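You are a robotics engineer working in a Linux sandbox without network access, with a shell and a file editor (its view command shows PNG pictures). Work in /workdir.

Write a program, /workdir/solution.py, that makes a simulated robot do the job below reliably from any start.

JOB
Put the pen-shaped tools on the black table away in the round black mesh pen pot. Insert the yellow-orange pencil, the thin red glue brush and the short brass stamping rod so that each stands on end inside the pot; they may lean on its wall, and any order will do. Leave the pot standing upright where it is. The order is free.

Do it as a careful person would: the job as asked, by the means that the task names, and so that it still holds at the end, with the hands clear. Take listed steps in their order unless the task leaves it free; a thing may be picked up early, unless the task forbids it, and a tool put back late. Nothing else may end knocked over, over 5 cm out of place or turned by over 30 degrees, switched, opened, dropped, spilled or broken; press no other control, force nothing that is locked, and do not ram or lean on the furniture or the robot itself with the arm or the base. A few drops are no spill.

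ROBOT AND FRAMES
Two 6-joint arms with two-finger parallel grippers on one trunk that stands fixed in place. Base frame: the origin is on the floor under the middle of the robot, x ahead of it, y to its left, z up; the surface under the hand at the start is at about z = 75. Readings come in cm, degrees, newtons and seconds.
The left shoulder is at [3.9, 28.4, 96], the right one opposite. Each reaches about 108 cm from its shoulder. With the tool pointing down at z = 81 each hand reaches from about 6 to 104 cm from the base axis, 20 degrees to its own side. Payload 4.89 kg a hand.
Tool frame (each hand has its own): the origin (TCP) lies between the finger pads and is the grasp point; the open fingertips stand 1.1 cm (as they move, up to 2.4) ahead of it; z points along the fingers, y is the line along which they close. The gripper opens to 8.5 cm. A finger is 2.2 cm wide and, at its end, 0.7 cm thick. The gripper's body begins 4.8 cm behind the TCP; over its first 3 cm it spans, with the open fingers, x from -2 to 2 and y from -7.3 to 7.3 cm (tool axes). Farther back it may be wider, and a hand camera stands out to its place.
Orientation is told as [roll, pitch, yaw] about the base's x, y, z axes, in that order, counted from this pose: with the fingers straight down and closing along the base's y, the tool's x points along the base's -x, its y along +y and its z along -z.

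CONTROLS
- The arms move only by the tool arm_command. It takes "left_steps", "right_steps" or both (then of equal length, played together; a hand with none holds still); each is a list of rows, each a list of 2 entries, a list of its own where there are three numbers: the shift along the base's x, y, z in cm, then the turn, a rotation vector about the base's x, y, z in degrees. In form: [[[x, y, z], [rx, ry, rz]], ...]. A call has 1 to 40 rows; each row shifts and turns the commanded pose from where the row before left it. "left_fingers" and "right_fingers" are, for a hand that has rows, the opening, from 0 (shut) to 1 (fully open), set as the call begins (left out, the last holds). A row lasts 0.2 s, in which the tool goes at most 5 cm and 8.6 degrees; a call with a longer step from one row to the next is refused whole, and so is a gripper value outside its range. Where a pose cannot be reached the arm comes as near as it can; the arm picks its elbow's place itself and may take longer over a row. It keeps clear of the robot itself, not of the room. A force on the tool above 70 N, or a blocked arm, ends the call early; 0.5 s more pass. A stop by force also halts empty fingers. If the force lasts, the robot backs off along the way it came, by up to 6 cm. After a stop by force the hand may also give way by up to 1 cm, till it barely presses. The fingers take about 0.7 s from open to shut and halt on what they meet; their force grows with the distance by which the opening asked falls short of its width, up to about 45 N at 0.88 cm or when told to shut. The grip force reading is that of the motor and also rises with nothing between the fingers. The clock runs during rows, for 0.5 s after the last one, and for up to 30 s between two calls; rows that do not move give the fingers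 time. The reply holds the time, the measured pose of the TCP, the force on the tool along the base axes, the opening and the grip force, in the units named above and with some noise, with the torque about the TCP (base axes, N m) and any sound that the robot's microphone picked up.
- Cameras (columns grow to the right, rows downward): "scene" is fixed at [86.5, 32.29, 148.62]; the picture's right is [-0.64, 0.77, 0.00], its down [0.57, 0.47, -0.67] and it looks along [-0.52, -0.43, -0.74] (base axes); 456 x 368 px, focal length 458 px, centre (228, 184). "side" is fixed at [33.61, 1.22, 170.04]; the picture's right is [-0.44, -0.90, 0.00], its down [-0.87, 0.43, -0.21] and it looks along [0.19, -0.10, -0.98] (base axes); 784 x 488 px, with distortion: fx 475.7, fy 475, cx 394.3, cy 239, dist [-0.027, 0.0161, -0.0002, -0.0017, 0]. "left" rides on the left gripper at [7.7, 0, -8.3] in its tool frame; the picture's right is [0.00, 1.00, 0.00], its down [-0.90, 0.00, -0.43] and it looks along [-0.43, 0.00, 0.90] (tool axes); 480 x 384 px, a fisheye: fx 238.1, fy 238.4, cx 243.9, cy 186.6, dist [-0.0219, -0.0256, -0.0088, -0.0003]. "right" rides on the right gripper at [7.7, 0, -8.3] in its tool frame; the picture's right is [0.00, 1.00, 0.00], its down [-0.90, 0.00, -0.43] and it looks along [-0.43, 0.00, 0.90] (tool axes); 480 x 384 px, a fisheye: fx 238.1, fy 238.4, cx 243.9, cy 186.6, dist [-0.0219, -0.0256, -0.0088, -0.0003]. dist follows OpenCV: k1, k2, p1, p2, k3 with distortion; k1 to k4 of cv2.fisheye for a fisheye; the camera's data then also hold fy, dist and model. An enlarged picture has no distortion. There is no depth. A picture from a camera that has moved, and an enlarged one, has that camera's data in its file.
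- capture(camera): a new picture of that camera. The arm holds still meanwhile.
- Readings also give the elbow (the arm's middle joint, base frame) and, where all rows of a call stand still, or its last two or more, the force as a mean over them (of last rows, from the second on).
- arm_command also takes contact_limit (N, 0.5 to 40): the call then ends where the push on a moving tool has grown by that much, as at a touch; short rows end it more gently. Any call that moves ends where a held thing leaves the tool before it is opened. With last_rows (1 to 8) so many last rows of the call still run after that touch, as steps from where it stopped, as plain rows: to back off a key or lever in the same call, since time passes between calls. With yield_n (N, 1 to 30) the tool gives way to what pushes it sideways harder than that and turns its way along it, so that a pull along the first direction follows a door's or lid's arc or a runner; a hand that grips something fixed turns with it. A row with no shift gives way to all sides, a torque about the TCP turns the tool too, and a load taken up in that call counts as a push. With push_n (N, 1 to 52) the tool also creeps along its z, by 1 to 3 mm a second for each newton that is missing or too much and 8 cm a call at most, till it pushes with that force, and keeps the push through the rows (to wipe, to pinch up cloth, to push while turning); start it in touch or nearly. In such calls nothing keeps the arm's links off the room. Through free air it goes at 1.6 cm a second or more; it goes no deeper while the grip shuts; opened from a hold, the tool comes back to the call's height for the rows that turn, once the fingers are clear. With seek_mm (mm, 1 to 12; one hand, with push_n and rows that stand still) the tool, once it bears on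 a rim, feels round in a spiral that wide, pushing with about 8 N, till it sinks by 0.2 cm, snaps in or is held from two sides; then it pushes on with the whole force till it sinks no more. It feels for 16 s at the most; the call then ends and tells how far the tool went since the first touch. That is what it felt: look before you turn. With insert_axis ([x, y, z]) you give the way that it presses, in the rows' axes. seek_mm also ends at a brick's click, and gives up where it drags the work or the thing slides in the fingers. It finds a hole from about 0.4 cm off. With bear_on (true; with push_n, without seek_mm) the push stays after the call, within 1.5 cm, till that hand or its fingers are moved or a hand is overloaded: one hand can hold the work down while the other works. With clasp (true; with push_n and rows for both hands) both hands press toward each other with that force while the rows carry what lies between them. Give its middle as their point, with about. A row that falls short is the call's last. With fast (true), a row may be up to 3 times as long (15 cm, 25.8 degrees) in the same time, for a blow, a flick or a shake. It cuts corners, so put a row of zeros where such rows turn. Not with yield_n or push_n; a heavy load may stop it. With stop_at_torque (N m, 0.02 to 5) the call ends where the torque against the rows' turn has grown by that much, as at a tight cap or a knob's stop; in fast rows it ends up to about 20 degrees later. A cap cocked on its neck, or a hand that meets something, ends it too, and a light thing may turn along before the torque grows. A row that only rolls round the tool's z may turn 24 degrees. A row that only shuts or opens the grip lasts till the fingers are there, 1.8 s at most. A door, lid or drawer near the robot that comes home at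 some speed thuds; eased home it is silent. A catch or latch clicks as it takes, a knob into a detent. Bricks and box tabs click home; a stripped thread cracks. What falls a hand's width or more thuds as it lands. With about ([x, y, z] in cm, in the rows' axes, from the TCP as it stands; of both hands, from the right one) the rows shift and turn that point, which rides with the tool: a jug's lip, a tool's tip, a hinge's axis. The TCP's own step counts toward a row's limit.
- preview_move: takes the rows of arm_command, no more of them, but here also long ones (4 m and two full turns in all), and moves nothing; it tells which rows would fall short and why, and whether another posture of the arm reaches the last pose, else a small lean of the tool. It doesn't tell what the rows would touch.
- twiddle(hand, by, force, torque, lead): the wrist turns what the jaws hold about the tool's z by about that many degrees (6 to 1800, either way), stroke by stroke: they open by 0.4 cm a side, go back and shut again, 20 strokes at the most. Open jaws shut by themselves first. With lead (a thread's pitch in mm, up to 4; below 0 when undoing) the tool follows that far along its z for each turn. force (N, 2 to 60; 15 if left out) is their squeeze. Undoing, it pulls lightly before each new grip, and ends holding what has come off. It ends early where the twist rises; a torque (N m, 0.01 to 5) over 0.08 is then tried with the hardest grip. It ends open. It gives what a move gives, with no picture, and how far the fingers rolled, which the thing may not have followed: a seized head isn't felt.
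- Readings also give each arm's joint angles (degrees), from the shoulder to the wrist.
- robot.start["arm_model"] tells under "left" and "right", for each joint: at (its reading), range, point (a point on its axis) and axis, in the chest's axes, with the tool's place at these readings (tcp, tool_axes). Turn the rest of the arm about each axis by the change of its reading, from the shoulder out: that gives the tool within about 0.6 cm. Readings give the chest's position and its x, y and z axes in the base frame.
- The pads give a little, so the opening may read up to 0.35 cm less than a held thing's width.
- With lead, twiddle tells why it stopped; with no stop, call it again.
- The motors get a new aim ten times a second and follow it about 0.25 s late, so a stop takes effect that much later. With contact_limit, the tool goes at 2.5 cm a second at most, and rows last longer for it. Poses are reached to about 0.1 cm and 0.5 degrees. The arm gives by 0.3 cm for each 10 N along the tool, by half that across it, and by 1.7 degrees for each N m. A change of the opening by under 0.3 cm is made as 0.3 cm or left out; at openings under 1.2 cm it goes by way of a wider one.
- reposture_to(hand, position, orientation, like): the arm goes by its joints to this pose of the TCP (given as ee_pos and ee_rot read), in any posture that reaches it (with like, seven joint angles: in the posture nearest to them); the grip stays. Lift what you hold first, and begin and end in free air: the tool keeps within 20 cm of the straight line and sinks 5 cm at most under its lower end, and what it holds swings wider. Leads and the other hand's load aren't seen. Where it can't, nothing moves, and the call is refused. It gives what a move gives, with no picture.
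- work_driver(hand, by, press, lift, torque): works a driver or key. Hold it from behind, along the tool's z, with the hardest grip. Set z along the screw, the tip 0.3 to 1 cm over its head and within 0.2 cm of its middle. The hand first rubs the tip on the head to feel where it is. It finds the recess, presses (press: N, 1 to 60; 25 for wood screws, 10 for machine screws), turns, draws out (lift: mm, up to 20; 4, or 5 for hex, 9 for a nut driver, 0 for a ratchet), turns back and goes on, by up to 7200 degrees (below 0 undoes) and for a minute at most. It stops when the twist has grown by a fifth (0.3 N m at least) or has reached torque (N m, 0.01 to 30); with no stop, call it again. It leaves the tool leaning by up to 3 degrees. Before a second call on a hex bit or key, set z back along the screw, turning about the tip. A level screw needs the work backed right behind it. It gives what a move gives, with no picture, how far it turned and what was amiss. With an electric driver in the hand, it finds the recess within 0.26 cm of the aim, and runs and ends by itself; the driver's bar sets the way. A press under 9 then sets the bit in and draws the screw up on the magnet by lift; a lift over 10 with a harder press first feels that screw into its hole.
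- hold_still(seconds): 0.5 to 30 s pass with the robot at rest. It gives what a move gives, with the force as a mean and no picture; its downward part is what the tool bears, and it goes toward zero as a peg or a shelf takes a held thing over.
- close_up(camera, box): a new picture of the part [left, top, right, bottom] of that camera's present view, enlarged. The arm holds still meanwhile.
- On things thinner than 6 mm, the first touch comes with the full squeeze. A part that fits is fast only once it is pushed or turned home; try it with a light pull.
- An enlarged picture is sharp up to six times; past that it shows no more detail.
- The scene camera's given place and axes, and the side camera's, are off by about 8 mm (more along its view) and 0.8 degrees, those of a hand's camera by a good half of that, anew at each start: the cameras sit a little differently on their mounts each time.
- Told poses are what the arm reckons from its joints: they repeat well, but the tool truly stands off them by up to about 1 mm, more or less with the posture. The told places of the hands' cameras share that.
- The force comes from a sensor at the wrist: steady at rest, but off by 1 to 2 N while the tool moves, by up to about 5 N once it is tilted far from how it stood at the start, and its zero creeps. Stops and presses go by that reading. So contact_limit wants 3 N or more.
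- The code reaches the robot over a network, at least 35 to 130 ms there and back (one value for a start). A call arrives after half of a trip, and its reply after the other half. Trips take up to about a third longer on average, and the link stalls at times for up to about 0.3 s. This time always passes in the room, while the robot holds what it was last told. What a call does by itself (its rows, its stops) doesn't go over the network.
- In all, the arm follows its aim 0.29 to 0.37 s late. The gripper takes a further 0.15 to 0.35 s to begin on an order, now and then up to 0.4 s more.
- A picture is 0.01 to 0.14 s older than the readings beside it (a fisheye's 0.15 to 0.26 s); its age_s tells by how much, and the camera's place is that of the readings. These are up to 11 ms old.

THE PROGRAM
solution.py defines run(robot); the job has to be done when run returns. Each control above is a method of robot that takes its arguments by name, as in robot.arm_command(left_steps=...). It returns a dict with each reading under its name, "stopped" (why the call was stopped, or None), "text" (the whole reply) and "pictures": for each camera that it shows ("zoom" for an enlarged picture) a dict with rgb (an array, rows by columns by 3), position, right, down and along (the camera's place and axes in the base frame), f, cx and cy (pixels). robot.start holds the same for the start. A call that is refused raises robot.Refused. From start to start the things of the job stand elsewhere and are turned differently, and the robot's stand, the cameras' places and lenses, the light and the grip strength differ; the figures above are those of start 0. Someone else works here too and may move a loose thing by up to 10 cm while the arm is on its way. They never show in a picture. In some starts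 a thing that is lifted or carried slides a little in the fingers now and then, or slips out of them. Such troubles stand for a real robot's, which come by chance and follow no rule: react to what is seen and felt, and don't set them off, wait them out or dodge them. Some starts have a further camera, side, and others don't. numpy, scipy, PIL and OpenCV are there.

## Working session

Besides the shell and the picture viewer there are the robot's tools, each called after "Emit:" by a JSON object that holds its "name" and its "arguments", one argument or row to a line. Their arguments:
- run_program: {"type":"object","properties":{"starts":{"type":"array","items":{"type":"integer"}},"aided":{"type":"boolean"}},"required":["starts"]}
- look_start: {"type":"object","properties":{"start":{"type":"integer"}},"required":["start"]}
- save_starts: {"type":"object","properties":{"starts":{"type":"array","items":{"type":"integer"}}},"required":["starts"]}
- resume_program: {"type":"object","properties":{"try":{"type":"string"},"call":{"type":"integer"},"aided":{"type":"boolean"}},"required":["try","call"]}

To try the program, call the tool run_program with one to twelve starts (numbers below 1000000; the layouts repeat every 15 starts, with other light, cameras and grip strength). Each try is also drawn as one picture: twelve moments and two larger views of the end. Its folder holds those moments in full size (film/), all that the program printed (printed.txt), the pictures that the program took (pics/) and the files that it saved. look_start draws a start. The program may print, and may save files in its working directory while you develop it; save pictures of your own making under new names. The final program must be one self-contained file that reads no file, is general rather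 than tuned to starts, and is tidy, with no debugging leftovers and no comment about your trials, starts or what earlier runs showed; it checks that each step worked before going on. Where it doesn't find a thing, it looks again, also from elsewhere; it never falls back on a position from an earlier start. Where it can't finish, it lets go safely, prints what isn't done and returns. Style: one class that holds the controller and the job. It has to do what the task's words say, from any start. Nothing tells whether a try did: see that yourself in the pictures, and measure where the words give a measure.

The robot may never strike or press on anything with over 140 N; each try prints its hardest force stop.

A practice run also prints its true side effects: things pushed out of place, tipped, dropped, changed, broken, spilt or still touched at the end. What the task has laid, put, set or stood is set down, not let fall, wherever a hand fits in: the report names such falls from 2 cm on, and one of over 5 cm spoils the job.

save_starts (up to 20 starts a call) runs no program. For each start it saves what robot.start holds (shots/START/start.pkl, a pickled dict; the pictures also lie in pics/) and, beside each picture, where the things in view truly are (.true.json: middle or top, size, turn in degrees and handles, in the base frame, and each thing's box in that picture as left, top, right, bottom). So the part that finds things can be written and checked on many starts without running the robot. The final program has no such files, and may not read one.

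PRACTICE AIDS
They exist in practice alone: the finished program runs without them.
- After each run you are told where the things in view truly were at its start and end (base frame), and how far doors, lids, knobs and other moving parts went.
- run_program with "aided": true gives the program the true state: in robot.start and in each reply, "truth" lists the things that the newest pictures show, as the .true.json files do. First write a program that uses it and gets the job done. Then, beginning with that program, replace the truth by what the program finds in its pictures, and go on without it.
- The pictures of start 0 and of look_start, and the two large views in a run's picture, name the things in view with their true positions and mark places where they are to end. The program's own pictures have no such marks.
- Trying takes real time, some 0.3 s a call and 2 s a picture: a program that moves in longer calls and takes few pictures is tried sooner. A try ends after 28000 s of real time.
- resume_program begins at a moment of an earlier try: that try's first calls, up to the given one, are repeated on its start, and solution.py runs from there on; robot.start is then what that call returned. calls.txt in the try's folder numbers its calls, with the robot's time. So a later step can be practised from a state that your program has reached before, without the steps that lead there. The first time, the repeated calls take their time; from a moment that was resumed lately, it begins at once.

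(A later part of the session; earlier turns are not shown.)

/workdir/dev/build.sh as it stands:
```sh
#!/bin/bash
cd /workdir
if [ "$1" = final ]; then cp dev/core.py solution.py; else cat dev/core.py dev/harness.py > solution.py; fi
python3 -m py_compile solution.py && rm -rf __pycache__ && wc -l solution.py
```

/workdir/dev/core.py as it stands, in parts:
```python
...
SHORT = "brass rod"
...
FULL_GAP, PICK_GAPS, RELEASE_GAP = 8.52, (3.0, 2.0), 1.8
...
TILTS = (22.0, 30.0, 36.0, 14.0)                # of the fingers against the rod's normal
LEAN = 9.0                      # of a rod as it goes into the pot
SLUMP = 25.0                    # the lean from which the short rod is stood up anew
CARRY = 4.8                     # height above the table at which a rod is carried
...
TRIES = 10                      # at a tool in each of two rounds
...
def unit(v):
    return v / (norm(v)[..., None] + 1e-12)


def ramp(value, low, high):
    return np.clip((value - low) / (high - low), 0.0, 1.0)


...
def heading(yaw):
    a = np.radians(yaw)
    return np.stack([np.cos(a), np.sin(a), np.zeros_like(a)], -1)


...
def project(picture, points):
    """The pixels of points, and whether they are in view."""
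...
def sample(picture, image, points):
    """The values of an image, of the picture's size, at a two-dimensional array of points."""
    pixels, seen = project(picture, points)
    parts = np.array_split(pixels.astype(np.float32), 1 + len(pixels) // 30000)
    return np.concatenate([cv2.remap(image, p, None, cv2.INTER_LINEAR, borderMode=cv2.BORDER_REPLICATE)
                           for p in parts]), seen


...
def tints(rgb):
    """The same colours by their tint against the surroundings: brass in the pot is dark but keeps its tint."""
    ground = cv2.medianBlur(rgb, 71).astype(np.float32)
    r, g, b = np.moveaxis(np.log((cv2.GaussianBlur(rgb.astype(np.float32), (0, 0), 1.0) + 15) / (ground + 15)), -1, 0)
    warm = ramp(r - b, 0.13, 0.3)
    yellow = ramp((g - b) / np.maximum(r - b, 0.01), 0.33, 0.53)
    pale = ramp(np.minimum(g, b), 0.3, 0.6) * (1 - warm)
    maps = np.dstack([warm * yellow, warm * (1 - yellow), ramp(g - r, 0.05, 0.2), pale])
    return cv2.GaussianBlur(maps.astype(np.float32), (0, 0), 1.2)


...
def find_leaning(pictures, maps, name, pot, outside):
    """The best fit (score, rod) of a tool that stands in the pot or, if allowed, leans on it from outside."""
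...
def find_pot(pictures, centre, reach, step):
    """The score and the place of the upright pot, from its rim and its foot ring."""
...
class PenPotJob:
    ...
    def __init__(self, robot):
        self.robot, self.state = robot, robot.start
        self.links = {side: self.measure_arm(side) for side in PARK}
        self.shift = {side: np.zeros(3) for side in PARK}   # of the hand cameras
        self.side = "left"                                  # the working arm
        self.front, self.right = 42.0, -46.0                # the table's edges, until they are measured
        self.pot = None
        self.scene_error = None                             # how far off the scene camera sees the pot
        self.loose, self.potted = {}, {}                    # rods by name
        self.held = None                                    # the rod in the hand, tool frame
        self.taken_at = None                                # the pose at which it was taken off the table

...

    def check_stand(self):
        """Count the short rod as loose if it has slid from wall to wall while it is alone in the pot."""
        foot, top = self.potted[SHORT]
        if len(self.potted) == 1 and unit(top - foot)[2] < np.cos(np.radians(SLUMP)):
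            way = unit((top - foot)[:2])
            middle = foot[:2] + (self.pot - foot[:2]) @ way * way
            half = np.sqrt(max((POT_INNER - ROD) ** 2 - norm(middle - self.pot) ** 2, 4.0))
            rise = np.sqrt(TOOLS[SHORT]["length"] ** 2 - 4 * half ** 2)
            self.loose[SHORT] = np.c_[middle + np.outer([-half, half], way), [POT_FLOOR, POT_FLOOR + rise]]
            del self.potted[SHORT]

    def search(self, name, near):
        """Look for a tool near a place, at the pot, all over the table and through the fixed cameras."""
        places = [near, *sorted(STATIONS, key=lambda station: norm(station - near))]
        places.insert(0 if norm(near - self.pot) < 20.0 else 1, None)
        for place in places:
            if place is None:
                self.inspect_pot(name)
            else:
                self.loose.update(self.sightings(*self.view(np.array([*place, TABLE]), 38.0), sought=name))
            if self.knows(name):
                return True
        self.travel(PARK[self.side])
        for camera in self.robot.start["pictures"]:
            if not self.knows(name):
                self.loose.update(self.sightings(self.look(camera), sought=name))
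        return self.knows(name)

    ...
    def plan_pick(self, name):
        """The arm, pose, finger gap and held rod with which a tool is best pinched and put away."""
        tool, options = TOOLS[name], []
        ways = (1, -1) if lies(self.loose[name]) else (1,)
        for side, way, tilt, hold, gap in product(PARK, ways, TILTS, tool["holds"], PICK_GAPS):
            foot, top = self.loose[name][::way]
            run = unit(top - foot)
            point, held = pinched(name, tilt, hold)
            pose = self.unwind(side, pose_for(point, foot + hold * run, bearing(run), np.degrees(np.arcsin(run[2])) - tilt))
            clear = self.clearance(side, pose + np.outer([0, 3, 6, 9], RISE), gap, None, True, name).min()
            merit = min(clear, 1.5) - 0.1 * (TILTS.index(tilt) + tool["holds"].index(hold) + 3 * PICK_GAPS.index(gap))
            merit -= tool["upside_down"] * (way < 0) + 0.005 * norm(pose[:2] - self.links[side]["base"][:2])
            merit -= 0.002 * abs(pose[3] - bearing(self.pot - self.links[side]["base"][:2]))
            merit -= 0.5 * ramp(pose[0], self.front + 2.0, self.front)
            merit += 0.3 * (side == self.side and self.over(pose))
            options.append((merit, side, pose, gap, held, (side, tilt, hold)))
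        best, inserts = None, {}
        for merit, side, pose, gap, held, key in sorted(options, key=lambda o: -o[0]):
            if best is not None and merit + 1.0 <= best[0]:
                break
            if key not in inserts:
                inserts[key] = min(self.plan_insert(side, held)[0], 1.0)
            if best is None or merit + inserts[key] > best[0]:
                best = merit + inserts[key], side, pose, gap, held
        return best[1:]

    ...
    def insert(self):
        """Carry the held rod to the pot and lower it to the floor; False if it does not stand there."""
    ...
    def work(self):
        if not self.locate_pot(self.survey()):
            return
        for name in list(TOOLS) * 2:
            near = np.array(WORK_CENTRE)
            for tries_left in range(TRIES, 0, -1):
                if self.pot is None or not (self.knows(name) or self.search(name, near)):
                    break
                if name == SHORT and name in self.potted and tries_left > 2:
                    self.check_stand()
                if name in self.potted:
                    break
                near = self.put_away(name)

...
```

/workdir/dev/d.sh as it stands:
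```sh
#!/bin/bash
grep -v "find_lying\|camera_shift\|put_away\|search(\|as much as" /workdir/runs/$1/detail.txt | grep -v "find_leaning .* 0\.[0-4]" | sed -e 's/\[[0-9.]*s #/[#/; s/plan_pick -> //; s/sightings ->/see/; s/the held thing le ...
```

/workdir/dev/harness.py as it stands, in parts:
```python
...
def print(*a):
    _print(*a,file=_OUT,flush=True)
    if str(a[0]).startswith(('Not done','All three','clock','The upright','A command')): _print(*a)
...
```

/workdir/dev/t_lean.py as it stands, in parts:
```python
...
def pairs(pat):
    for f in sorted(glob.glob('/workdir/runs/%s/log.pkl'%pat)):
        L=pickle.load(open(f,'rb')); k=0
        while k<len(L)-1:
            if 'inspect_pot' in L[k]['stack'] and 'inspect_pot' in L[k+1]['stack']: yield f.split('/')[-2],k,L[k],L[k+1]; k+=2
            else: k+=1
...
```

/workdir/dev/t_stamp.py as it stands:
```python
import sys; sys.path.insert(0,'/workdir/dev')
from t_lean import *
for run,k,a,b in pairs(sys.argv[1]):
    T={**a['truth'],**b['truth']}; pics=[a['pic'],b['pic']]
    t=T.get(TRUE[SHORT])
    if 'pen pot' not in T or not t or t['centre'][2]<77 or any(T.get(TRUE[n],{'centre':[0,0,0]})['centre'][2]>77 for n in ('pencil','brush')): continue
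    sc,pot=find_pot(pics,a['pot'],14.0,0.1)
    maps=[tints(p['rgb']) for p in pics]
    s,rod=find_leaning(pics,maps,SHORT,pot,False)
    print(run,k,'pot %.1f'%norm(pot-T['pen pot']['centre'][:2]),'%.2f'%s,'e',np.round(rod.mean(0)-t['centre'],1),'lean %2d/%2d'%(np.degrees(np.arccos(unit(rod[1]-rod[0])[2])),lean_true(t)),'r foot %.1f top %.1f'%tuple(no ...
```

Emit:
{"name": "run_program", "arguments": {
  "starts": [13,9,8,11],
  "aided": true
}}

```text
start 13: the program ran to its end; ended at 187 s after 94 calls; force stops 0; side effects: none; picture: runs/010_start13/film.png
truly, at the start (base frame, cm): brass flower stamp middle [70.5, 19.1, 75.5], turned -109.0 degrees; pen pot top [65.3, -2.4, 75.4], turned -151.0 degrees; glue brush middle [48.4, 3.6, 75.5], turned 58.0 degrees; pencil middle [88.0, -35.4, 75.4], turned -26.0 degrees; pen pot middle [65.3, -2.4, 79.9], turned -151.0 degrees; tape backing scrap middle [88.8, 4.9, 75.0], its own corners [[87.2, 5.0, 75.0], [87.3, 4.2, 75.0], [90.2, 4.7, 75.0], [90.0, 5.4, 75.0]], 100% lying open
truly, at the end (base frame, cm): brass flower stamp middle [66.9, -3.6, 80.4], turned -79.0 degrees; pen pot top [65.3, -2.4, 75.4], turned -151.0 degrees; glue brush middle [64.6, -1.2, 82.5], turned 104.0 degrees; pencil middle [65.5, -0.6, 82.8], turned -82.0 degrees
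All three tools stand in the pot.
clock ['[66.9, -3.6, 80.4] LEAN 11', '[65.5, -0.6, 82.8] LEAN 33', '[64.6, -1.2, 82.5] LEAN 34'] 186.9 pictures 32

start 9: the program ran to its end; ended at 204 s after 94 calls; force stops 0; side effects: none; picture: runs/010_start9/film.png
truly, at the start (base frame, cm): brass flower stamp middle [52.9, 36.3, 75.5], turned 80.0 degrees; pen pot top [58.2, -11.2, 75.4], turned 131.0 degrees; glue brush middle [78.5, -37.2, 75.5], turned 70.0 degrees; pencil middle [66.2, -3.1, 75.4], turned 89.0 degrees; pen pot middle [58.2, -11.2, 79.9], turned 131.0 degrees
truly, at the end (base frame, cm): brass flower stamp middle [60.1, -10.6, 80.3], turned -166.0 degrees; pen pot top [58.2, -11.1, 75.4], turned 130.0 degrees; glue brush middle [59.4, -9.8, 82.6], turned 13.0 degrees; pencil middle [57.0, -13.7, 83.7], turned -123.0 degrees; pen pot middle [58.2, -11.1, 79.9], turned 130.0 degrees
All three tools stand in the pot.
clock ['[60.1, -10.6, 80.3] LEAN 6', '[57.0, -13.7, 83.7] LEAN 18', '[59.4, -9.8, 82.6] LEAN 31'] 204.2 pictures 28

start 8: the program ran to its end; ended at 416 s after 177 calls; force stops 0; side effects: none; picture: runs/010_start8/film.png
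truly, at the start (base frame, cm): brass flower stamp middle [51.2, 21.7, 75.5], turned -109.0 degrees; pen pot top [70.2, -1.7, 75.4], turned -134.0 degrees; glue brush middle [69.4, -43.8, 75.5], turned -102.0 degrees; pencil middle [74.2, -29.2, 75.4], turned 179.0 degrees; pen pot middle [70.2, -1.7, 79.9], turned -134.0 degrees; metal bowl middle [92.0, -31.8, 77.1], turned -90.0 degrees; leather card holder middle [90.6, 16.8, 75.1], turned -69.0 degrees; tape backing scrap middle [88.8, -5.1, 75.0], its own corners [[87.2, -4.9, 75.0], [87.3, -5.8, 75.0], [90.2, -5.3, 75.0], [90.0, -4.6, 75.0]], 100% lying open; clear ruler middle [90.0, 26.2, 75.2], turned 151.0 degrees; mallet middle [88.1, -14.6, 75.7], turned -177.0 degrees; tape backing scrap middle [98.6, -24.8, 75.0], its own corners [[97.7, -23.8, 75.0], [98.8, -26.0, 75.0], [99.3, -25.8, 75.0], [98.3, -23.7, 75.0]], 100% lying open
truly, at the end (base frame, cm): brass flower stamp middle [70.3, -0.5, 80.0], turned 135.0 degrees; pen pot top [70.2, -1.5, 75.4], turned -132.0 degrees; glue brush middle [71.3, -4.3, 83.8], turned -36.0 degrees; pencil middle [71.7, -2.5, 82.8], turned 157.0 degrees
All three tools stand in the pot.
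clock ['[70.3, -0.5, 80.0] LEAN 29', '[71.7, -2.5, 82.8] LEAN 32', '[71.3, -4.3, 83.8] LEAN 8'] 416.0 pictures 57

start 11: the program ran to its end; ended at 184 s after 90 calls; force stops 0; side effects: none; picture: runs/010_start11/film.png
truly, at the start (base frame, cm): brass flower stamp middle [71.3, 6.3, 75.5], turned -53.0 degrees; pen pot top [85.1, -15.8, 75.4], turned -3.0 degrees; glue brush middle [58.7, -44.9, 75.5], turned -123.0 degrees; pencil middle [63.3, -6.4, 75.4], turned 98.0 degrees; pen pot middle [85.1, -15.8, 79.9], turned -3.0 degrees
truly, at the end (base frame, cm): brass flower stamp middle [87.5, -15.1, 80.4], turned 11.0 degrees; pen pot top [85.1, -15.8, 75.4], turned -3.0 degrees; glue brush middle [85.2, -17.2, 82.5], turned -74.0 degrees; pencil middle [86.3, -17.3, 82.9], turned 103.0 degrees
All three tools stand in the pot.
clock ['[87.5, -15.1, 80.4] LEAN 11', '[86.3, -17.3, 82.9] LEAN 33', '[85.2, -17.2, 82.5] LEAN 34'] 184.4 pictures 30
```

```bash
cd /workdir; for s in 13 9; do echo == $s; dev/d.sh 010_start$s 'FORCED\|STOP\|brass\|pinch\|insert\|draw_out\|!!' 200 | grep -v "see " | head -24; done; echo == 8; dev/d.sh 010_start8 'FORCED\|STOP\|brass\|pinch\|insert\|draw_out\|!!' 200 | grep -v "see "
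```

```text
== 13
  18.9  brass rod right [80.6,-31.8,77.6,154.1,-36.0] gap 3 hold 8.1 clear 2.7 ins 0.9 [#5]
  35.1 inspect_pot(brass rod) -> True pot [0.2,-0.2] potted  [#9]
  35.1  brass rod left [68.9,14.5,77.6,-108.7,-36.0] gap 3 hold 8.1 clear 2.4 ins 0.9 [#9]
  43.8  brass rod left [69.1,15.1,77.6,-108.3,-36.0] gap 3 hold 8.1 clear 2.7 ins 0.9 [#10]
  47.7  brass rod left [69.0,15.1,77.6,-108.5,-36.0] gap 3 hold 8.1 clear 2.7 ins 0.9 [#11]
  53.2 pinch ->  True gap 0.96 F 29 dz 0.03 [#11]
  54.9 send ->  STOP rows 24 {} | stopped in row 4 (left hand): DROP gap 0.00 at [69.2,14.5,82.8,-105.5,-32.2] [#12]
  54.9 insert() -> False yaw -106 gap 0.00 foot [6.2,25.9,4.7] [#12]
  60.0  brass rod left [68.7,14.5,77.6,-105.8,-36.0] gap 3 hold 8.1 clear 2.3 ins 0.9 [#13]
  64.2  brass rod left [68.5,14.7,77.6,-106.1,-36.0] gap 3 hold 8.1 clear 2.4 ins 0.9 [#14]
  68.1  brass rod left [68.4,14.7,77.6,-106.2,-36.0] gap 3 hold 8.1 clear 2.4 ins 0.9 [#15]
  73.8 pinch ->  True gap 0.96 F 28 dz 0.05 [#15]
FORCED DROP
  84.9 insert() -> False yaw -37 gap 0.00 foot [0.9,-0.7,11.6] [#17]
        find_leaning brass rod 0.96 [[67.0,-3.7,75.4],[67.1,-3.8,85.4]] true [66.9, -3.6, 80.4] LEAN 11
  91.0 inspect_pot(brass rod) -> True pot [0.0,-0.2] potted brass rod[0.1,-0.2,-0.0]lean1 [#19]
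 110.8 pinch ->  True gap 0.84 F 29 dz 0.00 [#21]
 126.9 insert() -> True yaw 108 gap 0.84 foot [-0.3,1.0,0.4] [#23]
 137.7 inspect_pot() -> True pot [0.2,-0.3] potted pencil[0.2,-0.5,-0.0]lean33 brass rod[0.3,-0.3,-0.0]lean1 [#25]
 155.2 pinch ->  True gap 0.81 F 29 dz 0.03 [#27]
 171.7 insert() -> True yaw 109 gap 0.81 foot [-1.7,0.1,0.0] [#29]
 182.8 inspect_pot() -> True pot [0.2,-0.3] potted pencil[0.1,-0.5,-0.0]lean32 brush[0.1,-0.2,0.5]lean27 brass rod[0.3,-0.3,-0.0]lean1 [#31]
== 9
  18.7  brass rod left [52.2,31.9,77.6,-99.2,-36.0] gap 3 hold 8.1 clear 2.7 ins 0.9 [#5]
  26.2  brass rod left [52.0,32.2,77.6,-99.8,-36.0] gap 3 hold 8.1 clear 2.7 ins 0.9 [#6]
  30.2  brass rod left [52.0,32.1,77.6,-100.3,-36.0] gap 3 hold 8.1 clear 2.7 ins 0.9 [#7]
  35.8 pinch ->  True gap 0.95 F 23 dz 0.01 [#7]
FORCED DROP
  48.1 insert() -> False yaw -45 gap 0.00 foot [0.7,-0.7,11.6] [#9]
        find_leaning brass rod 0.97 [[59.9,-14.0,75.4],[56.1,-8.9,83.1]] true [58.1, -11.3, 79.5] LEAN 38
  53.8 inspect_pot(brass rod) -> True pot [-0.2,-0.2] potted brass rod[-0.1,-0.2,-0.2]lean39 [#11]
  53.8  brass rod right [57.3,-10.5,84.2,127.1,21.8] gap 2 hold 8.5 clear 0.2 ins 0.8 [#11]
  63.5  brass rod right [57.3,-10.5,84.2,127.1,21.8] gap 2 hold 8.5 clear 0.2 ins 0.8 [#11]
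  67.4  brass rod right [57.3,-10.5,84.2,127.1,21.8] gap 2 hold 8.5 clear 0.2 ins 0.8 [#11]
  73.2 pinch ->  True gap 1.04 F 22 dz -0.41 [#11]
  77.2 draw_out() -> True gap 1.04 [#12]
  91.9 insert() -> True yaw 31 gap 1.04 foot [0.9,0.6,-0.0] [#13]
        find_leaning brass rod 0.99 [[58.9,-11.0,75.4],[61.0,-9.7,85.1]] true [59.9, -10.3, 80.4] LEAN 6
 101.1 inspect_pot() -> True pot [0.1,-0.2] potted brass rod[0.0,-0.1,-0.2]lean14 [#15]
 118.8 pinch ->  True gap 0.84 F 23 dz 0.02 [#17]
 142.7 insert() -> True yaw -121 gap 0.84 foot [-0.6,-1.0,-0.1] [#19]
 153.0 inspect_pot() -> True pot [-0.1,-0.1] potted pencil[-0.1,-0.1,0.2]lean15 brass rod[-0.1,0.0,-0.2]lean14 [#21]
 174.6 pinch ->  True gap 0.67 F 23 dz -0.00 [#23]
 191.0 insert() -> True yaw 76 gap 0.67 foot [-0.4,1.4,-0.1] [#25]
 200.8 inspect_pot() -> True pot [0.1,-0.2] potted pencil[0.2,0.1,0.1]lean16 brush[-0.1,0.0,0.1]lean30 brass rod[-0.2,0.2,-0.1]lean14 [#27]
== 8
  20.8  brass rod left [50.6,18.0,77.6,-109.1,-36.0] gap 3 hold 8.1 clear 2.7 ins 0.9 [#5]
  29.6  brass rod left [49.7,17.8,77.6,-109.9,-36.0] gap 3 hold 8.1 clear 2.7 ins 0.9 [#6]
  33.6  brass rod left [49.6,17.8,77.6,-109.9,-36.0] gap 3 hold 8.1 clear 2.7 ins 0.9 [#7]
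  39.2 pinch ->  True gap 0.95 F 26 dz 0.03 [#7]
FORCED DROP
  50.8 insert() -> False yaw -34 gap 0.00 foot [0.9,-0.6,11.6] [#9]
        find_leaning brass rod 0.97 [[71.9,-2.2,75.4],[68.7,1.3,84.2]] true [70.4, -0.5, 80.0] LEAN 28
  56.6 inspect_pot(brass rod) -> True pot [-0.1,0.1] potted brass rod[-0.1,0.1,-0.2]lean28 [#11]
  56.6  brass rod left [70.2,-0.3,84.1,132.0,17.6] gap 3 hold 8.1 clear -0.5 ins 0.9 [#11]
  63.1  brass rod left [70.2,-0.3,84.1,132.0,17.6] gap 3 hold 8.1 clear -0.5 ins 0.9 [#11]
        find_leaning brass rod 0.96 [[71.8,-2.2,75.4],[68.5,1.2,84.2]] true [70.3, -0.6, 80.0] LEAN 29
  76.0 inspect_pot(brass rod) -> True pot [-0.1,0.1] potted brass rod[-0.1,0.1,-0.2]lean28 [#13]
  76.0  brass rod left [70.0,-0.4,84.1,134.3,17.1] gap 3 hold 8.1 clear -0.4 ins 0.9 [#13]
  82.9  brass rod left [70.0,-0.4,84.1,134.3,17.1] gap 3 hold 8.1 clear -0.4 ins 0.9 [#13]
        find_leaning brass rod 0.97 [[71.8,-2.1,75.4],[68.5,1.2,84.2]] true [70.3, -0.6, 80.0] LEAN 29
  96.6 inspect_pot(brass rod) -> True pot [-0.1,0.1] potted brass rod[-0.1,0.2,-0.2]lean28 [#15]
  96.6  brass rod left [70.1,-0.3,84.1,133.9,17.1] gap 3 hold 8.1 clear -0.4 ins 0.9 [#15]
 103.6  brass rod left [70.1,-0.3,84.1,133.9,17.1] gap 3 hold 8.1 clear -0.4 ins 0.9 [#15]
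        find_leaning brass rod 0.97 [[71.8,-2.1,75.4],[68.5,1.1,84.2]] true [70.3, -0.5, 80.0] LEAN 29
 116.9 inspect_pot(brass rod) -> True pot [-0.1,0.1] potted brass rod[-0.1,0.0,-0.2]lean27 [#17]
 116.9  brass rod left [70.0,-0.3,84.1,135.4,17.1] gap 3 hold 8.1 clear -0.4 ins 0.9 [#17]
 123.9  brass rod left [70.0,-0.3,84.1,135.4,17.1] gap 3 hold 8.1 clear -0.4 ins 0.9 [#17]
        find_leaning brass rod 0.97 [[71.8,-2.1,75.4],[68.6,1.2,84.2]] true [70.3, -0.5, 80.0] LEAN 29
 137.1 inspect_pot(brass rod) -> True pot [-0.1,0.0] potted brass rod[-0.1,0.0,-0.2]lean27 [#19]
 137.1  brass rod left [70.1,-0.3,84.1,134.1,17.1] gap 3 hold 8.1 clear -0.4 ins 0.9 [#19]
 144.1  brass rod left [70.1,-0.3,84.1,134.1,17.1] gap 3 hold 8.1 clear -0.4 ins 0.9 [#19]
        find_leaning brass rod 0.96 [[71.8,-2.1,75.4],[68.5,1.2,84.2]] true [70.3, -0.5, 80.0] LEAN 29
 158.0 inspect_pot(brass rod) -> True pot [-0.1,0.1] potted brass rod[-0.1,0.0,-0.2]lean28 [#21]
 158.0  brass rod left [70.0,-0.3,84.1,134.8,17.0] gap 3 hold 8.1 clear -0.4 ins 0.9 [#21]
 165.6  brass rod left [70.0,-0.3,84.1,134.8,17.0] gap 3 hold 8.1 clear -0.4 ins 0.9 [#21]
        find_leaning brass rod 0.96 [[71.8,-2.1,75.4],[68.6,1.2,84.3]] true [70.3, -0.5, 80.0] LEAN 29
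 179.4 inspect_pot(brass rod) -> True pot [-0.1,0.0] potted brass rod[-0.1,0.0,-0.2]lean27 [#23]
 179.4  brass rod left [70.1,-0.3,84.1,134.6,17.2] gap 3 hold 8.1 clear -0.4 ins 0.9 [#23]
 187.0  brass rod left [70.1,-0.3,84.1,134.6,17.2] gap 3 hold 8.1 clear -0.4 ins 0.9 [#23]
        find_leaning brass rod 0.96 [[71.8,-2.1,75.4],[68.6,1.2,84.3]] true [70.3, -0.5, 80.0] LEAN 29
 200.9 inspect_pot(brass rod) -> True pot [-0.1,0.1] potted brass rod[-0.1,0.1,-0.2]lean27 [#25]
 221.1 pinch ->  True gap 0.85 F 26 dz 0.04 [#27]
 223.9 send ->  STOP rows 21 {} | stopped in row 9 (right hand): DROP gap 0.00 at [74.4,-22.3,88.5,-17.4,9.5] [#28]
 223.9 insert() -> False yaw -17 gap 0.00 foot [-3.8,-18.3,5.4] [#28]
 242.9 pinch ->  True gap 0.85 F 26 dz 0.04 [#31]
 258.4 insert() -> True yaw -43 gap 0.85 foot [0.3,-1.3,0.6] [#33]
 268.7 inspect_pot() -> True pot [0.1,0.1] potted pencil[-0.1,0.1,-0.0]lean32 brass rod[0.1,0.1,-0.2]lean27 [#35]
 286.2 pinch ->  True gap 0.56 F 24 dz 0.05 [#37]
 291.7 send ->  STOP rows 28 {} | stopped in row 23 (right hand): DROP gap 0.00 at [70.4,-12.4,99.0,-24.8,56.6] [#38]
 291.7 insert() -> False yaw -25 gap 0.00 foot [-0.2,-10.9,11.1] [#38]
 298.6 inspect_pot(brush) -> True pot [0.2,0.1] potted pencil[-0.1,0.2,-0.0]lean32 brass rod[0.2,0.1,-0.2]lean27 [#40]
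 318.9 pinch ->  True gap 0.79 F 26 dz 0.04 [#42]
 320.7 send ->  STOP rows 55 {} | stopped in row 5 (right hand): DROP gap 0.00 at [72.8,-14.1,81.6,173.0,-21.9] [#43]
 320.7 insert() -> False yaw 173 gap 0.00 foot [14.7,-14.2,4.1] [#43]
 329.9 inspect_pot(brush) -> True pot [0.2,0.1] potted pencil[-0.1,0.2,-0.0]lean32 brass rod[0.2,0.1,-0.2]lean27 [#45]
 349.3 pinch ->  True gap 0.79 F 25 dz 0.03 [#47]
 351.1 send ->  STOP rows 53 {} | stopped in row 5 (right hand): DROP gap 0.00 at [76.0,-15.6,82.1,160.4,-22.2] [#48]
 351.1 insert() -> False yaw 160 gap 0.00 foot [17.2,-18.3,4.6] [#48]
 359.5 inspect_pot(brush) -> True pot [0.2,0.1] potted pencil[-0.1,0.2,-0.0]lean33 brass rod[0.2,0.1,-0.2]lean27 [#50]
 378.5 pinch ->  True gap 0.79 F 26 dz 0.04 [#52]
 401.4 insert() -> True yaw -43 gap 0.76 foot [-0.3,-1.8,0.4] [#54]
 412.0 inspect_pot() -> True pot [0.2,0.2] potted pencil[-0.1,0.2,0.0]lean32 brush[0.2,0.1,0.0]lean7 brass rod[0.2,0.2,-0.2]lean27 [#56]
```

```bash
cd /workdir; grep STOP runs/010_start8/detail.txt | head -4 | cut -c1-220; python3 - <<'E'
s=open('dev/core.py').read()
def rep(a,b,n=1):
    global s
    assert s.count(a)==n,(a,s.count(a))
    s=s.replace(a,b)
rep('''    maps = np.dstack([warm * yellow, warm * (1 - yellow), ramp(g - r, 0.05, 0.2), pale])
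''','''    glint = pale * ramp(rgb.min(2).astype(np.float32), 190, 230)
    maps = np.dstack([warm * yellow + glint, warm * (1 - yellow), ramp(g - r, 0.05, 0.2), pale])
''')
i=s.index('    def check_stand(self):'); j=s.index('    def search(self')
s=s[:i]+'''    def check_stand(self, name):
        """Count the short rod as loose again if it has slid across the pot while it is alone there."""
        foot, top = self.potted[name]
        slumped = unit(top - foot)[2] < np.cos(np.radians(SLUMP))
        if slumped and list(self.potted) == [SHORT] and self.restands < TRIES // 2:
            self.restands += 1
            self.loose[name] = self.potted.pop(name)

'''+s[j:]
rep('''            for tries_left in range(TRIES, 0, -1):''','''            for _ in range(TRIES):''')
rep('''                if name == SHORT and name in self.potted and tries_left > 2:
                    self.check_stand()
''','''                if name in self.potted:
                    self.check_stand(name)
''')
rep('''        self.held = None                                    # the rod''','''        self.restands = 0                                   # how often the short rod was taken up anew
        self.held = None                                    # the rod''')
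rep('''SLUMP = 25.0 ''','''SLUMP = 30.0 ''')
rep('''            merit = min(clear, 1.5) - 0.1 * (TILTS.index(tilt) + tool["holds"].index(hold) + 3 * PICK_GAPS.index(gap))
''','''            merit = min(clear, 1.5) + 3 * min(clear - 0.2, 0.0)
            merit -= 0.1 * (TILTS.index(tilt) + tool["holds"].index(hold) + 3 * PICK_GAPS.index(gap))
''')
open('dev/core.py','w').write(s)
E
python3 dev/t_stamp.py '0*' | grep -v "007_start6\|006_"
```

```text
  37.6 send ->  STOP rows 8 {'contact_limit': 4} | stopped in row 7 (left hand): the force on the tool changed by as much as w gap 2.95 at [49.6,17.8,77.5,-110.0,-36.1] [0.0s #7]
  67.0 send ->  STOP rows 15 {'gap': 3.0, 'contact_limit': 6} | stopped in row 15 (left hand): the force on the tool changed by as much as  gap 3.01 at [70.2,-0.4,86.8,132.4,17.4] [0.0s #11]
  86.8 send ->  STOP rows 15 {'gap': 3.0, 'contact_limit': 6} | stopped in row 15 (left hand): the force on the tool changed by as much as  gap 3.01 at [70.1,-0.3,86.8,134.2,17.0] [0.0s #13]
 107.5 send ->  STOP rows 15 {'gap': 3.0, 'contact_limit': 6} | stopped in row 15 (left hand): the force on the tool changed by as much as  gap 3.01 at [70.1,-0.4,86.7,134.2,17.2] [0.0s #15]
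007_start0 9 pot 0.1 0.98 e [-0.1  0.1 -0.1] lean 20/22 r foot 0.5 top 3.0 dir 39 None
007_start2 13 pot 0.1 0.97 e [ 0.1 -0.2 -0.2] lean 22/15 r foot 0.6 top 3.2 dir -23 None
007_start3 13 pot 0.1 0.99 e [ 0.2 -0.2 -0.1] lean 15/16 r foot 0.7 top 3.3 dir -36 None
007_start4 9 pot 0.5 0.98 e [-0.1 -0.5 -0.1] lean 20/22 r foot 0.3 top 3.2 dir -37 None
007_start5 9 pot 0.1 0.99 e [ 0.2 -0.1 -0.1] lean 20/21 r foot 0.3 top 3.1 dir -29 None
007_start7 9 pot 0.2 0.99 e [ 0.2 -0.3 -0.1] lean 19/22 r foot 0.3 top 3.0 dir -25 None
008_start10 9 pot 0.2 0.98 e [ 0.   0.2 -0. ] lean  7/ 7 r foot 2.0 top 3.3 dir -11 None
008_start11 13 pot 0.0 0.96 e [-0.  -0.1 -0.2] lean 37/ 5 r foot 3.1 top 3.1 dir -148 None
008_start11 17 pot 0.1 0.97 e [-0.  -0.  -0.2] lean 37/ 5 r foot 3.1 top 3.1 dir -147 None
008_start8 9 pot 0.2 0.98 e [-0.2  0.  -0.1] lean 10/ 9 r foot 1.5 top 3.3 dir -38 None
008_start9 9 pot 0.2 0.98 e [ 0.  -0.2 -0.1] lean 10/11 r foot 1.6 top 3.4 dir -42 None
009_start13 14 pot 0.3 0.96 e [ 0.2 -0.3 -0.3] lean 40/41 r foot 3.3 top 3.2 dir 146 None
009_start14 10 pot 0.2 0.93 e [-0.1 -0.4 -0. ] lean  2/ 0 r foot 1.9 top 1.9 dir -119 None
009_start8 15 pot 0.2 0.98 e [-0.3 -0.   0.3] lean 28/39 r foot 2.1 top 2.6 dir -148 None
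009_start9 10 pot 0.3 0.97 e [-0.3 -0.1 -0.3] lean 39/40 r foot 3.1 top 3.3 dir 139 None
010_start11 10 pot 0.0 0.98 e [ 0.1 -0.1 -0.1] lean  8/ 7 r foot 1.8 top 3.2 dir 12 None
010_start13 18 pot 0.2 0.96 e [ 0.1 -0.2 -0. ] lean  1/ 0 r foot 2.0 top 2.2 dir -31 None
010_start8 10 pot 0.2 0.97 e [-0.1  0.1 -0.2] lean 28/28 r foot 1.9 top 3.2 dir 131 None
010_start8 12 pot 0.1 0.96 e [-0.1  0.1 -0.2] lean 28/29 r foot 1.9 top 3.1 dir 134 None
010_start8 14 pot 0.1 0.97 e [-0.1  0.2 -0.2] lean 28/29 r foot 1.8 top 3.2 dir 133 None
010_start8 16 pot 0.2 0.97 e [-0.1  0.  -0.2] lean 27/29 r foot 1.9 top 3.0 dir 135 None
010_start8 18 pot 0.1 0.97 e [-0.1  0.  -0.2] lean 27/29 r foot 1.8 top 3.1 dir 134 None
010_start8 20 pot 0.1 0.96 e [-0.1  0.  -0.2] lean 28/29 r foot 1.9 top 3.1 dir 134 None
010_start8 22 pot 0.1 0.96 e [-0.1  0.  -0.2] lean 27/29 r foot 1.9 top 3.0 dir 134 None
010_start8 24 pot 0.1 0.96 e [-0.1  0.1 -0.2] lean 27/29 r foot 1.9 top 3.0 dir 134 None
010_start9 10 pot 0.3 0.97 e [-0.1 -0.2 -0.2] lean 39/38 r foot 3.2 top 3.1 dir 127 None
010_start9 14 pot 0.2 0.99 e [ 0.  -0.1 -0.2] lean 14/ 6 r foot 0.7 top 3.1 dir 34 None
```

```bash
cd /workdir; cat > /tmp/g.py <<'E'
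import sys; sys.path.insert(0,'/workdir/dev')
from t_lean import *
for run,k,a,b in pairs('009_start8'):
    if k!=15: continue
    pics=[a['pic'],b['pic']]; sc,pot=find_pot(pics,a['pot'],14.0,0.1); maps=[tints(p['rgb']) for p in pics]
    s,rod=find_leaning(pics,maps,SHORT,pot,False); print(pot,s,rod)
    way=np.r_[np.sin(np.radians(39))*heading(np.array(34.0-180))[:2],np.cos(np.radians(39))]
    for nm,r in (('fit',rod),('true',np.array([69.8,-1.5,79.5])+np.outer([-5,5],way))):
        pts=r[0]+np.arange(-0.4,11,0.8)[:,None]*unit(r[1]-r[0])
        for p,m in zip(pics,maps):
            print(nm,np.round(sample(p,m,pts[None])[0][0,:,0],1), sample(p,p['rgb'],pts[None])[0][0,-3:].tolist())
    ims=[]
    for p in pics:
        im=cv2.resize(p['rgb'][:,:,::-1],None,fx=6,fy=6,interpolation=cv2.INTER_CUBIC)
        for r,c in ((rod,(0,255,0)),(np.array([69.8,-1.5,79.5])+np.outer([-5,5],way),(255,0,255))):
            for q in project(p,r)[0]: cv2.circle(im,tuple((q*6+3).astype(int)),5,c,2)
        c=(project(p,np.r_[pot,80.0])[0]*6).astype(int); ims.append(im[c[1]-250:c[1]+250,c[0]-330:c[0]+330])
    cv2.imwrite('/workdir/v/a.png',np.hstack(ims))
E
python3 /tmp/g.py
```

```text
[69.67579275 -1.26295557] 0.981071403298544 [[71.54662609 -0.28378891 75.4       ]
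 [67.49245942 -2.72128891 84.20507549]]
fit [1.  1.  1.  1.  1.  1.  1.  1.  1.  1.  1.  1.  1.  0.7 0.2] [[28, 18, 1], [33, 24, 9], [176, 173, 162]]
fit [0.5 1.  1.  1.  1.  1.  1.  1.  1.  1.  1.  1.  1.  1.  0.8] [[114, 76, 35], [128, 98, 48], [30, 25, 11]]
true [0.8 0.9 1.  1.  1.  1.  0.9 0.9 0.9 0.9 1.  0.9 0.2 0.6 0.1] [[175, 172, 161], [218, 217, 217], [198, 196, 179]]
true [0.3 0.1 0.7 1.  1.  1.  1.  1.  0.9 0.9 0.9 1.  1.  1.  0.2] [[115, 75, 34], [135, 113, 61], [15, 15, 13]]
```

View /workdir/v/a.png

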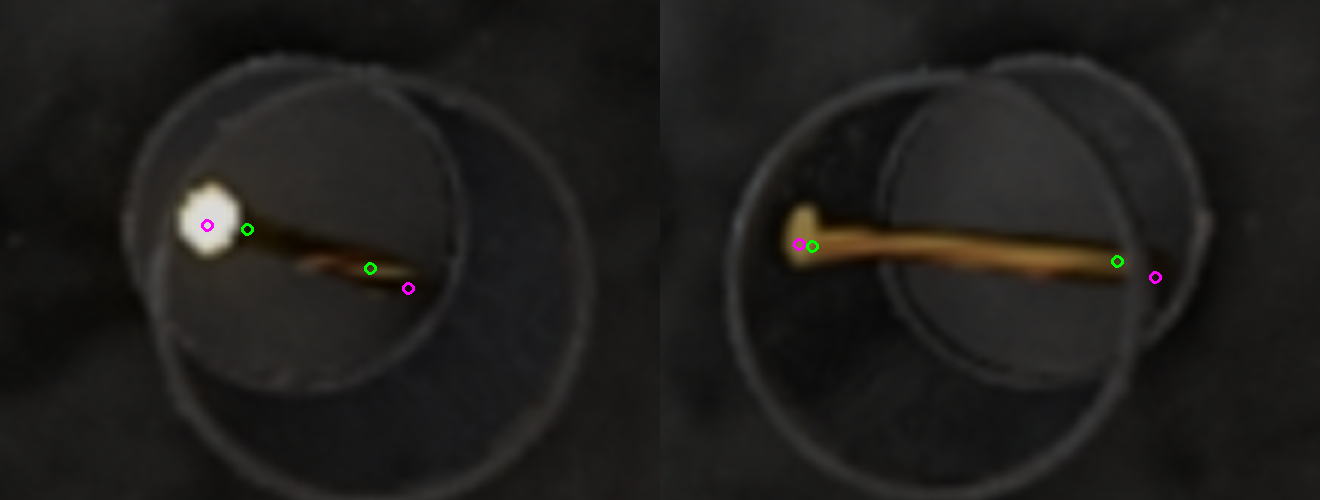

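```bash
cd /workdir; python3 - <<'E'
s=open('dev/core.py').read()
def rep(a,b,n=1):
    global s
    assert s.count(a)==n,(a,s.count(a))
    s=s.replace(a,b)
rep('''    glint = pale * ramp(rgb.min(2).astype(np.float32), 190, 230)
    maps = np.dstack([warm * yellow + glint, warm''','''    maps = np.dstack([warm * yellow, warm''')
rep('''SLUMP = 30.0 ''','''SLUMP = 26.0 ''')
open('dev/core.py','w').write(s)
E
dev/build.sh
```

```text
968 solution.py
```

Emit:
{"name": "run_program", "arguments": {
  "starts": [8,0,1,3,5,12],
  "aided": true
}}

```text
start 8: the program ran to its end; ended at 176 s after 89 calls; force stops 0; side effects: none; picture: runs/011_start8/film.png
truly, at the start (base frame, cm): brass flower stamp middle [51.2, 21.7, 75.5], turned -109.0 degrees; pen pot top [70.2, -1.7, 75.4], turned -134.0 degrees; glue brush middle [69.4, -43.8, 75.5], turned -102.0 degrees; pencil middle [74.2, -29.2, 75.4], turned 179.0 degrees; pen pot middle [70.2, -1.7, 79.9], turned -134.0 degrees; metal bowl middle [92.0, -31.8, 77.1], turned -90.0 degrees; leather card holder middle [90.6, 16.8, 75.1], turned -69.0 degrees; tape backing scrap middle [88.8, -5.1, 75.0], its own corners [[87.2, -4.9, 75.0], [87.3, -5.8, 75.0], [90.2, -5.3, 75.0], [90.0, -4.6, 75.0]], 100% lying open; clear ruler middle [90.0, 26.2, 75.2], turned 151.0 degrees; mallet middle [88.1, -14.6, 75.7], turned -177.0 degrees; tape backing scrap middle [98.6, -24.8, 75.0], its own corners [[97.7, -23.8, 75.0], [98.8, -26.0, 75.0], [99.3, -25.8, 75.0], [98.3, -23.7, 75.0]], 100% lying open
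truly, at the end (base frame, cm): brass flower stamp middle [72.7, -2.3, 80.4], turned 4.0 degrees; pen pot top [70.2, -1.7, 75.4], turned -134.0 degrees; glue brush middle [72.6, -0.6, 83.5], turned -155.0 degrees; pencil middle [70.9, 1.3, 84.1], turned -91.0 degrees
All three tools stand in the pot.
clock ['[72.7, -2.3, 80.4] LEAN 6', '[70.9, 1.3, 84.1] LEAN 12', '[72.6, -0.6, 83.5] LEAN 16'] 176.1 pictures 30

start 0: the program ran to its end; ended at 263 s after 129 calls; force stops 0; side effects: none; picture: runs/011_start0/film.png
truly, at the start (base frame, cm): brass flower stamp middle [54.2, 17.1, 75.5], turned -21.0 degrees; pen pot top [59.2, 7.2, 75.4], turned 10.0 degrees; glue brush middle [53.1, -29.9, 75.5], turned -40.0 degrees; pencil middle [62.7, -8.6, 75.4], turned -109.0 degrees; pen pot middle [59.2, 7.2, 79.9], turned 10.0 degrees; metal bowl middle [97.0, -26.8, 77.1], turned -90.0 degrees
truly, at the end (base frame, cm): brass flower stamp middle [60.8, 9.0, 80.4], turned 55.0 degrees; pen pot top [59.2, 7.2, 75.4], turned 10.0 degrees; glue brush middle [60.2, 6.0, 82.6], turned -19.0 degrees; pencil middle [60.9, 6.7, 82.8], turned 157.0 degrees
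All three tools stand in the pot.
clock ['[60.8, 9.0, 80.4] LEAN 6', '[60.9, 6.7, 82.8] LEAN 33', '[60.2, 6.0, 82.6] LEAN 33'] 262.6 pictures 44

start 1: the program ran to its end; ended at 232 s after 116 calls; force stops 0; side effects: none; picture: runs/011_start1/film.png
truly, at the start (base frame, cm): brass flower stamp middle [55.8, 14.2, 75.5], turned -3.0 degrees; pen pot top [75.7, -20.2, 75.4], turned 151.0 degrees; glue brush middle [51.5, -35.7, 75.5], turned 134.0 degrees; pencil middle [84.9, -25.7, 75.4], turned 88.0 degrees; pen pot middle [75.7, -20.2, 79.9], turned 151.0 degrees; tape backing scrap middle [93.8, -0.1, 75.0], its own corners [[92.2, 0.1, 75.0], [92.3, -0.8, 75.0], [95.2, -0.3, 75.0], [95.0, 0.4, 75.0]], 100% lying open; leather card holder middle [95.6, 21.8, 75.1], turned -69.0 degrees; mallet middle [93.1, -9.6, 75.7], turned -177.0 degrees; four-prong pricking iron middle [102.1, 11.1, 75.2], turned -37.0 degrees; clear ruler middle [95.0, 31.2, 75.2], turned 151.0 degrees
truly, at the end (base frame, cm): brass flower stamp middle [78.0, -19.7, 80.4], turned 14.0 degrees; pen pot top [75.7, -20.2, 75.4], turned 151.0 degrees; glue brush middle [77.2, -22.7, 83.8], turned -51.0 degrees; pencil middle [74.3, -21.0, 82.6], turned -146.0 degrees
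All three tools stand in the pot.
clock ['[78.0, -19.7, 80.4] LEAN 11', '[74.3, -21.0, 82.6] LEAN 33', '[77.2, -22.7, 83.8] LEAN 10'] 231.8 pictures 39

start 3: the program ran to its end; ended at 147 s after 71 calls; force stops 0; side effects: none; picture: runs/011_start3/film.png
truly, at the start (base frame, cm): brass flower stamp middle [75.3, 6.0, 75.5], turned 156.0 degrees; pen pot top [78.7, -7.9, 75.4], turned 136.0 degrees; glue brush middle [65.9, -15.8, 75.5], turned 118.0 degrees; pencil middle [84.9, -28.9, 75.4], turned -58.0 degrees; pen pot middle [78.7, -7.9, 79.9], turned 136.0 degrees; metal bowl middle [102.0, -31.8, 77.1], turned -90.0 degrees
truly, at the end (base frame, cm): brass flower stamp middle [79.0, -9.5, 80.2], turned -130.0 degrees; pen pot top [78.7, -8.0, 75.4], turned 136.0 degrees; glue brush middle [78.5, -6.5, 82.5], turned 78.0 degrees; pencil middle [79.3, -6.3, 82.8], turned -107.0 degrees
All three tools stand in the pot.
clock ['[79.0, -9.5, 80.2] LEAN 21', '[79.3, -6.3, 82.8] LEAN 34', '[78.5, -6.5, 82.5] LEAN 32'] 147.4 pictures 24

start 5: the program ran to its end; ended at 236 s after 116 calls; force stops 0; side effects: none; picture: runs/011_start5/film.png
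truly, at the start (base frame, cm): brass flower stamp middle [72.7, 34.5, 75.5], turned -132.0 degrees; pen pot top [75.8, 6.5, 75.4], turned 174.0 degrees; glue brush middle [84.2, -31.1, 75.5], turned -7.0 degrees; pencil middle [80.3, -8.2, 75.4], turned 26.0 degrees; pen pot middle [75.8, 6.5, 79.9], turned 174.0 degrees; clear ruler middle [100.0, 31.2, 75.2], turned 151.0 degrees; leather card holder middle [100.6, 21.7, 75.1], turned -69.0 degrees; lining cloth middle [100.2, 44.4, 75.6], its own corners [[84.0, 62.6, 75.0], [81.1, 47.0, 75.0], [107.2, 26.2, 75.1], [116.8, 46.5, 75.6]], 100% lying open; double-sided tape roll middle [94.1, 55.6, 75.8], turned -90.0 degrees; metal bowl middle [102.0, -26.8, 77.1], turned -90.0 degrees; tape backing scrap middle [98.8, -0.1, 75.0], its own corners [[97.2, 0.0, 75.0], [97.3, -0.8, 75.0], [100.2, -0.3, 75.0], [100.0, 0.4, 75.0]], 100% lying open
truly, at the end (base frame, cm): brass flower stamp middle [76.3, 5.3, 80.1], turned -111.0 degrees; pen pot top [75.8, 6.4, 75.4], turned 174.0 degrees; glue brush middle [76.6, 7.6, 82.5], turned 40.0 degrees; pencil middle [77.5, 7.2, 82.8], turned -144.0 degrees
All three tools stand in the pot.
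clock ['[76.3, 5.3, 80.1] LEAN 25', '[77.5, 7.2, 82.8] LEAN 33', '[76.6, 7.6, 82.5] LEAN 35'] 235.8 pictures 38

start 12: the program ran to its end; ended at 283 s after 124 calls; force stops 0; side effects: flower stamp leans, it doesn't stand upright; picture: runs/011_start12/film.png
truly, at the start (base frame, cm): brass flower stamp middle [66.4, 29.1, 75.5], turned 103.0 degrees; pen pot top [79.2, 15.9, 75.4], turned 49.0 degrees; glue brush middle [58.3, -25.3, 75.5], turned -46.0 degrees; pencil middle [66.2, -7.8, 75.4], turned 81.0 degrees; metal bowl middle [92.0, -26.8, 77.1], turned -90.0 degrees; pen pot middle [79.2, 15.9, 79.9], turned 49.0 degrees; mallet middle [88.1, -9.6, 75.7], turned -177.0 degrees; clear ruler middle [90.0, 31.2, 75.2], turned 151.0 degrees; lining cloth middle [90.2, 44.4, 75.6], its own corners [[74.0, 62.6, 75.0], [71.1, 47.0, 75.0], [97.2, 26.2, 75.1], [106.8, 46.5, 75.6]], 100% lying open; double-sided tape roll middle [84.1, 55.6, 75.8], turned -90.0 degrees; tape backing scrap middle [98.6, -19.9, 75.0], its own corners [[97.7, -18.8, 75.0], [98.8, -21.1, 75.0], [99.3, -20.8, 75.0], [98.3, -18.7, 75.0]], 100% lying open; leather card holder middle [90.6, 21.7, 75.1], turned -69.0 degrees; tape backing scrap middle [88.8, -0.1, 75.0], its own corners [[87.2, 0.0, 75.0], [87.3, -0.8, 75.0], [90.2, -0.3, 75.0], [90.0, 0.4, 75.0]], 100% lying open
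truly, at the end (base frame, cm): brass flower stamp middle [78.9, 15.6, 79.5], turned -20.0 degrees; pen pot top [79.1, 15.9, 75.4], turned 47.0 degrees; glue brush middle [80.2, 14.7, 82.6], turned -12.0 degrees; pencil middle [80.6, 16.6, 82.6], turned -2.0 degrees
All three tools stand in the pot.
clock ['[78.9, 15.6, 79.5] LEAN 39', '[80.6, 16.6, 82.6] LEAN 33', '[80.2, 14.7, 82.6] LEAN 32'] 283.1 pictures 40
```

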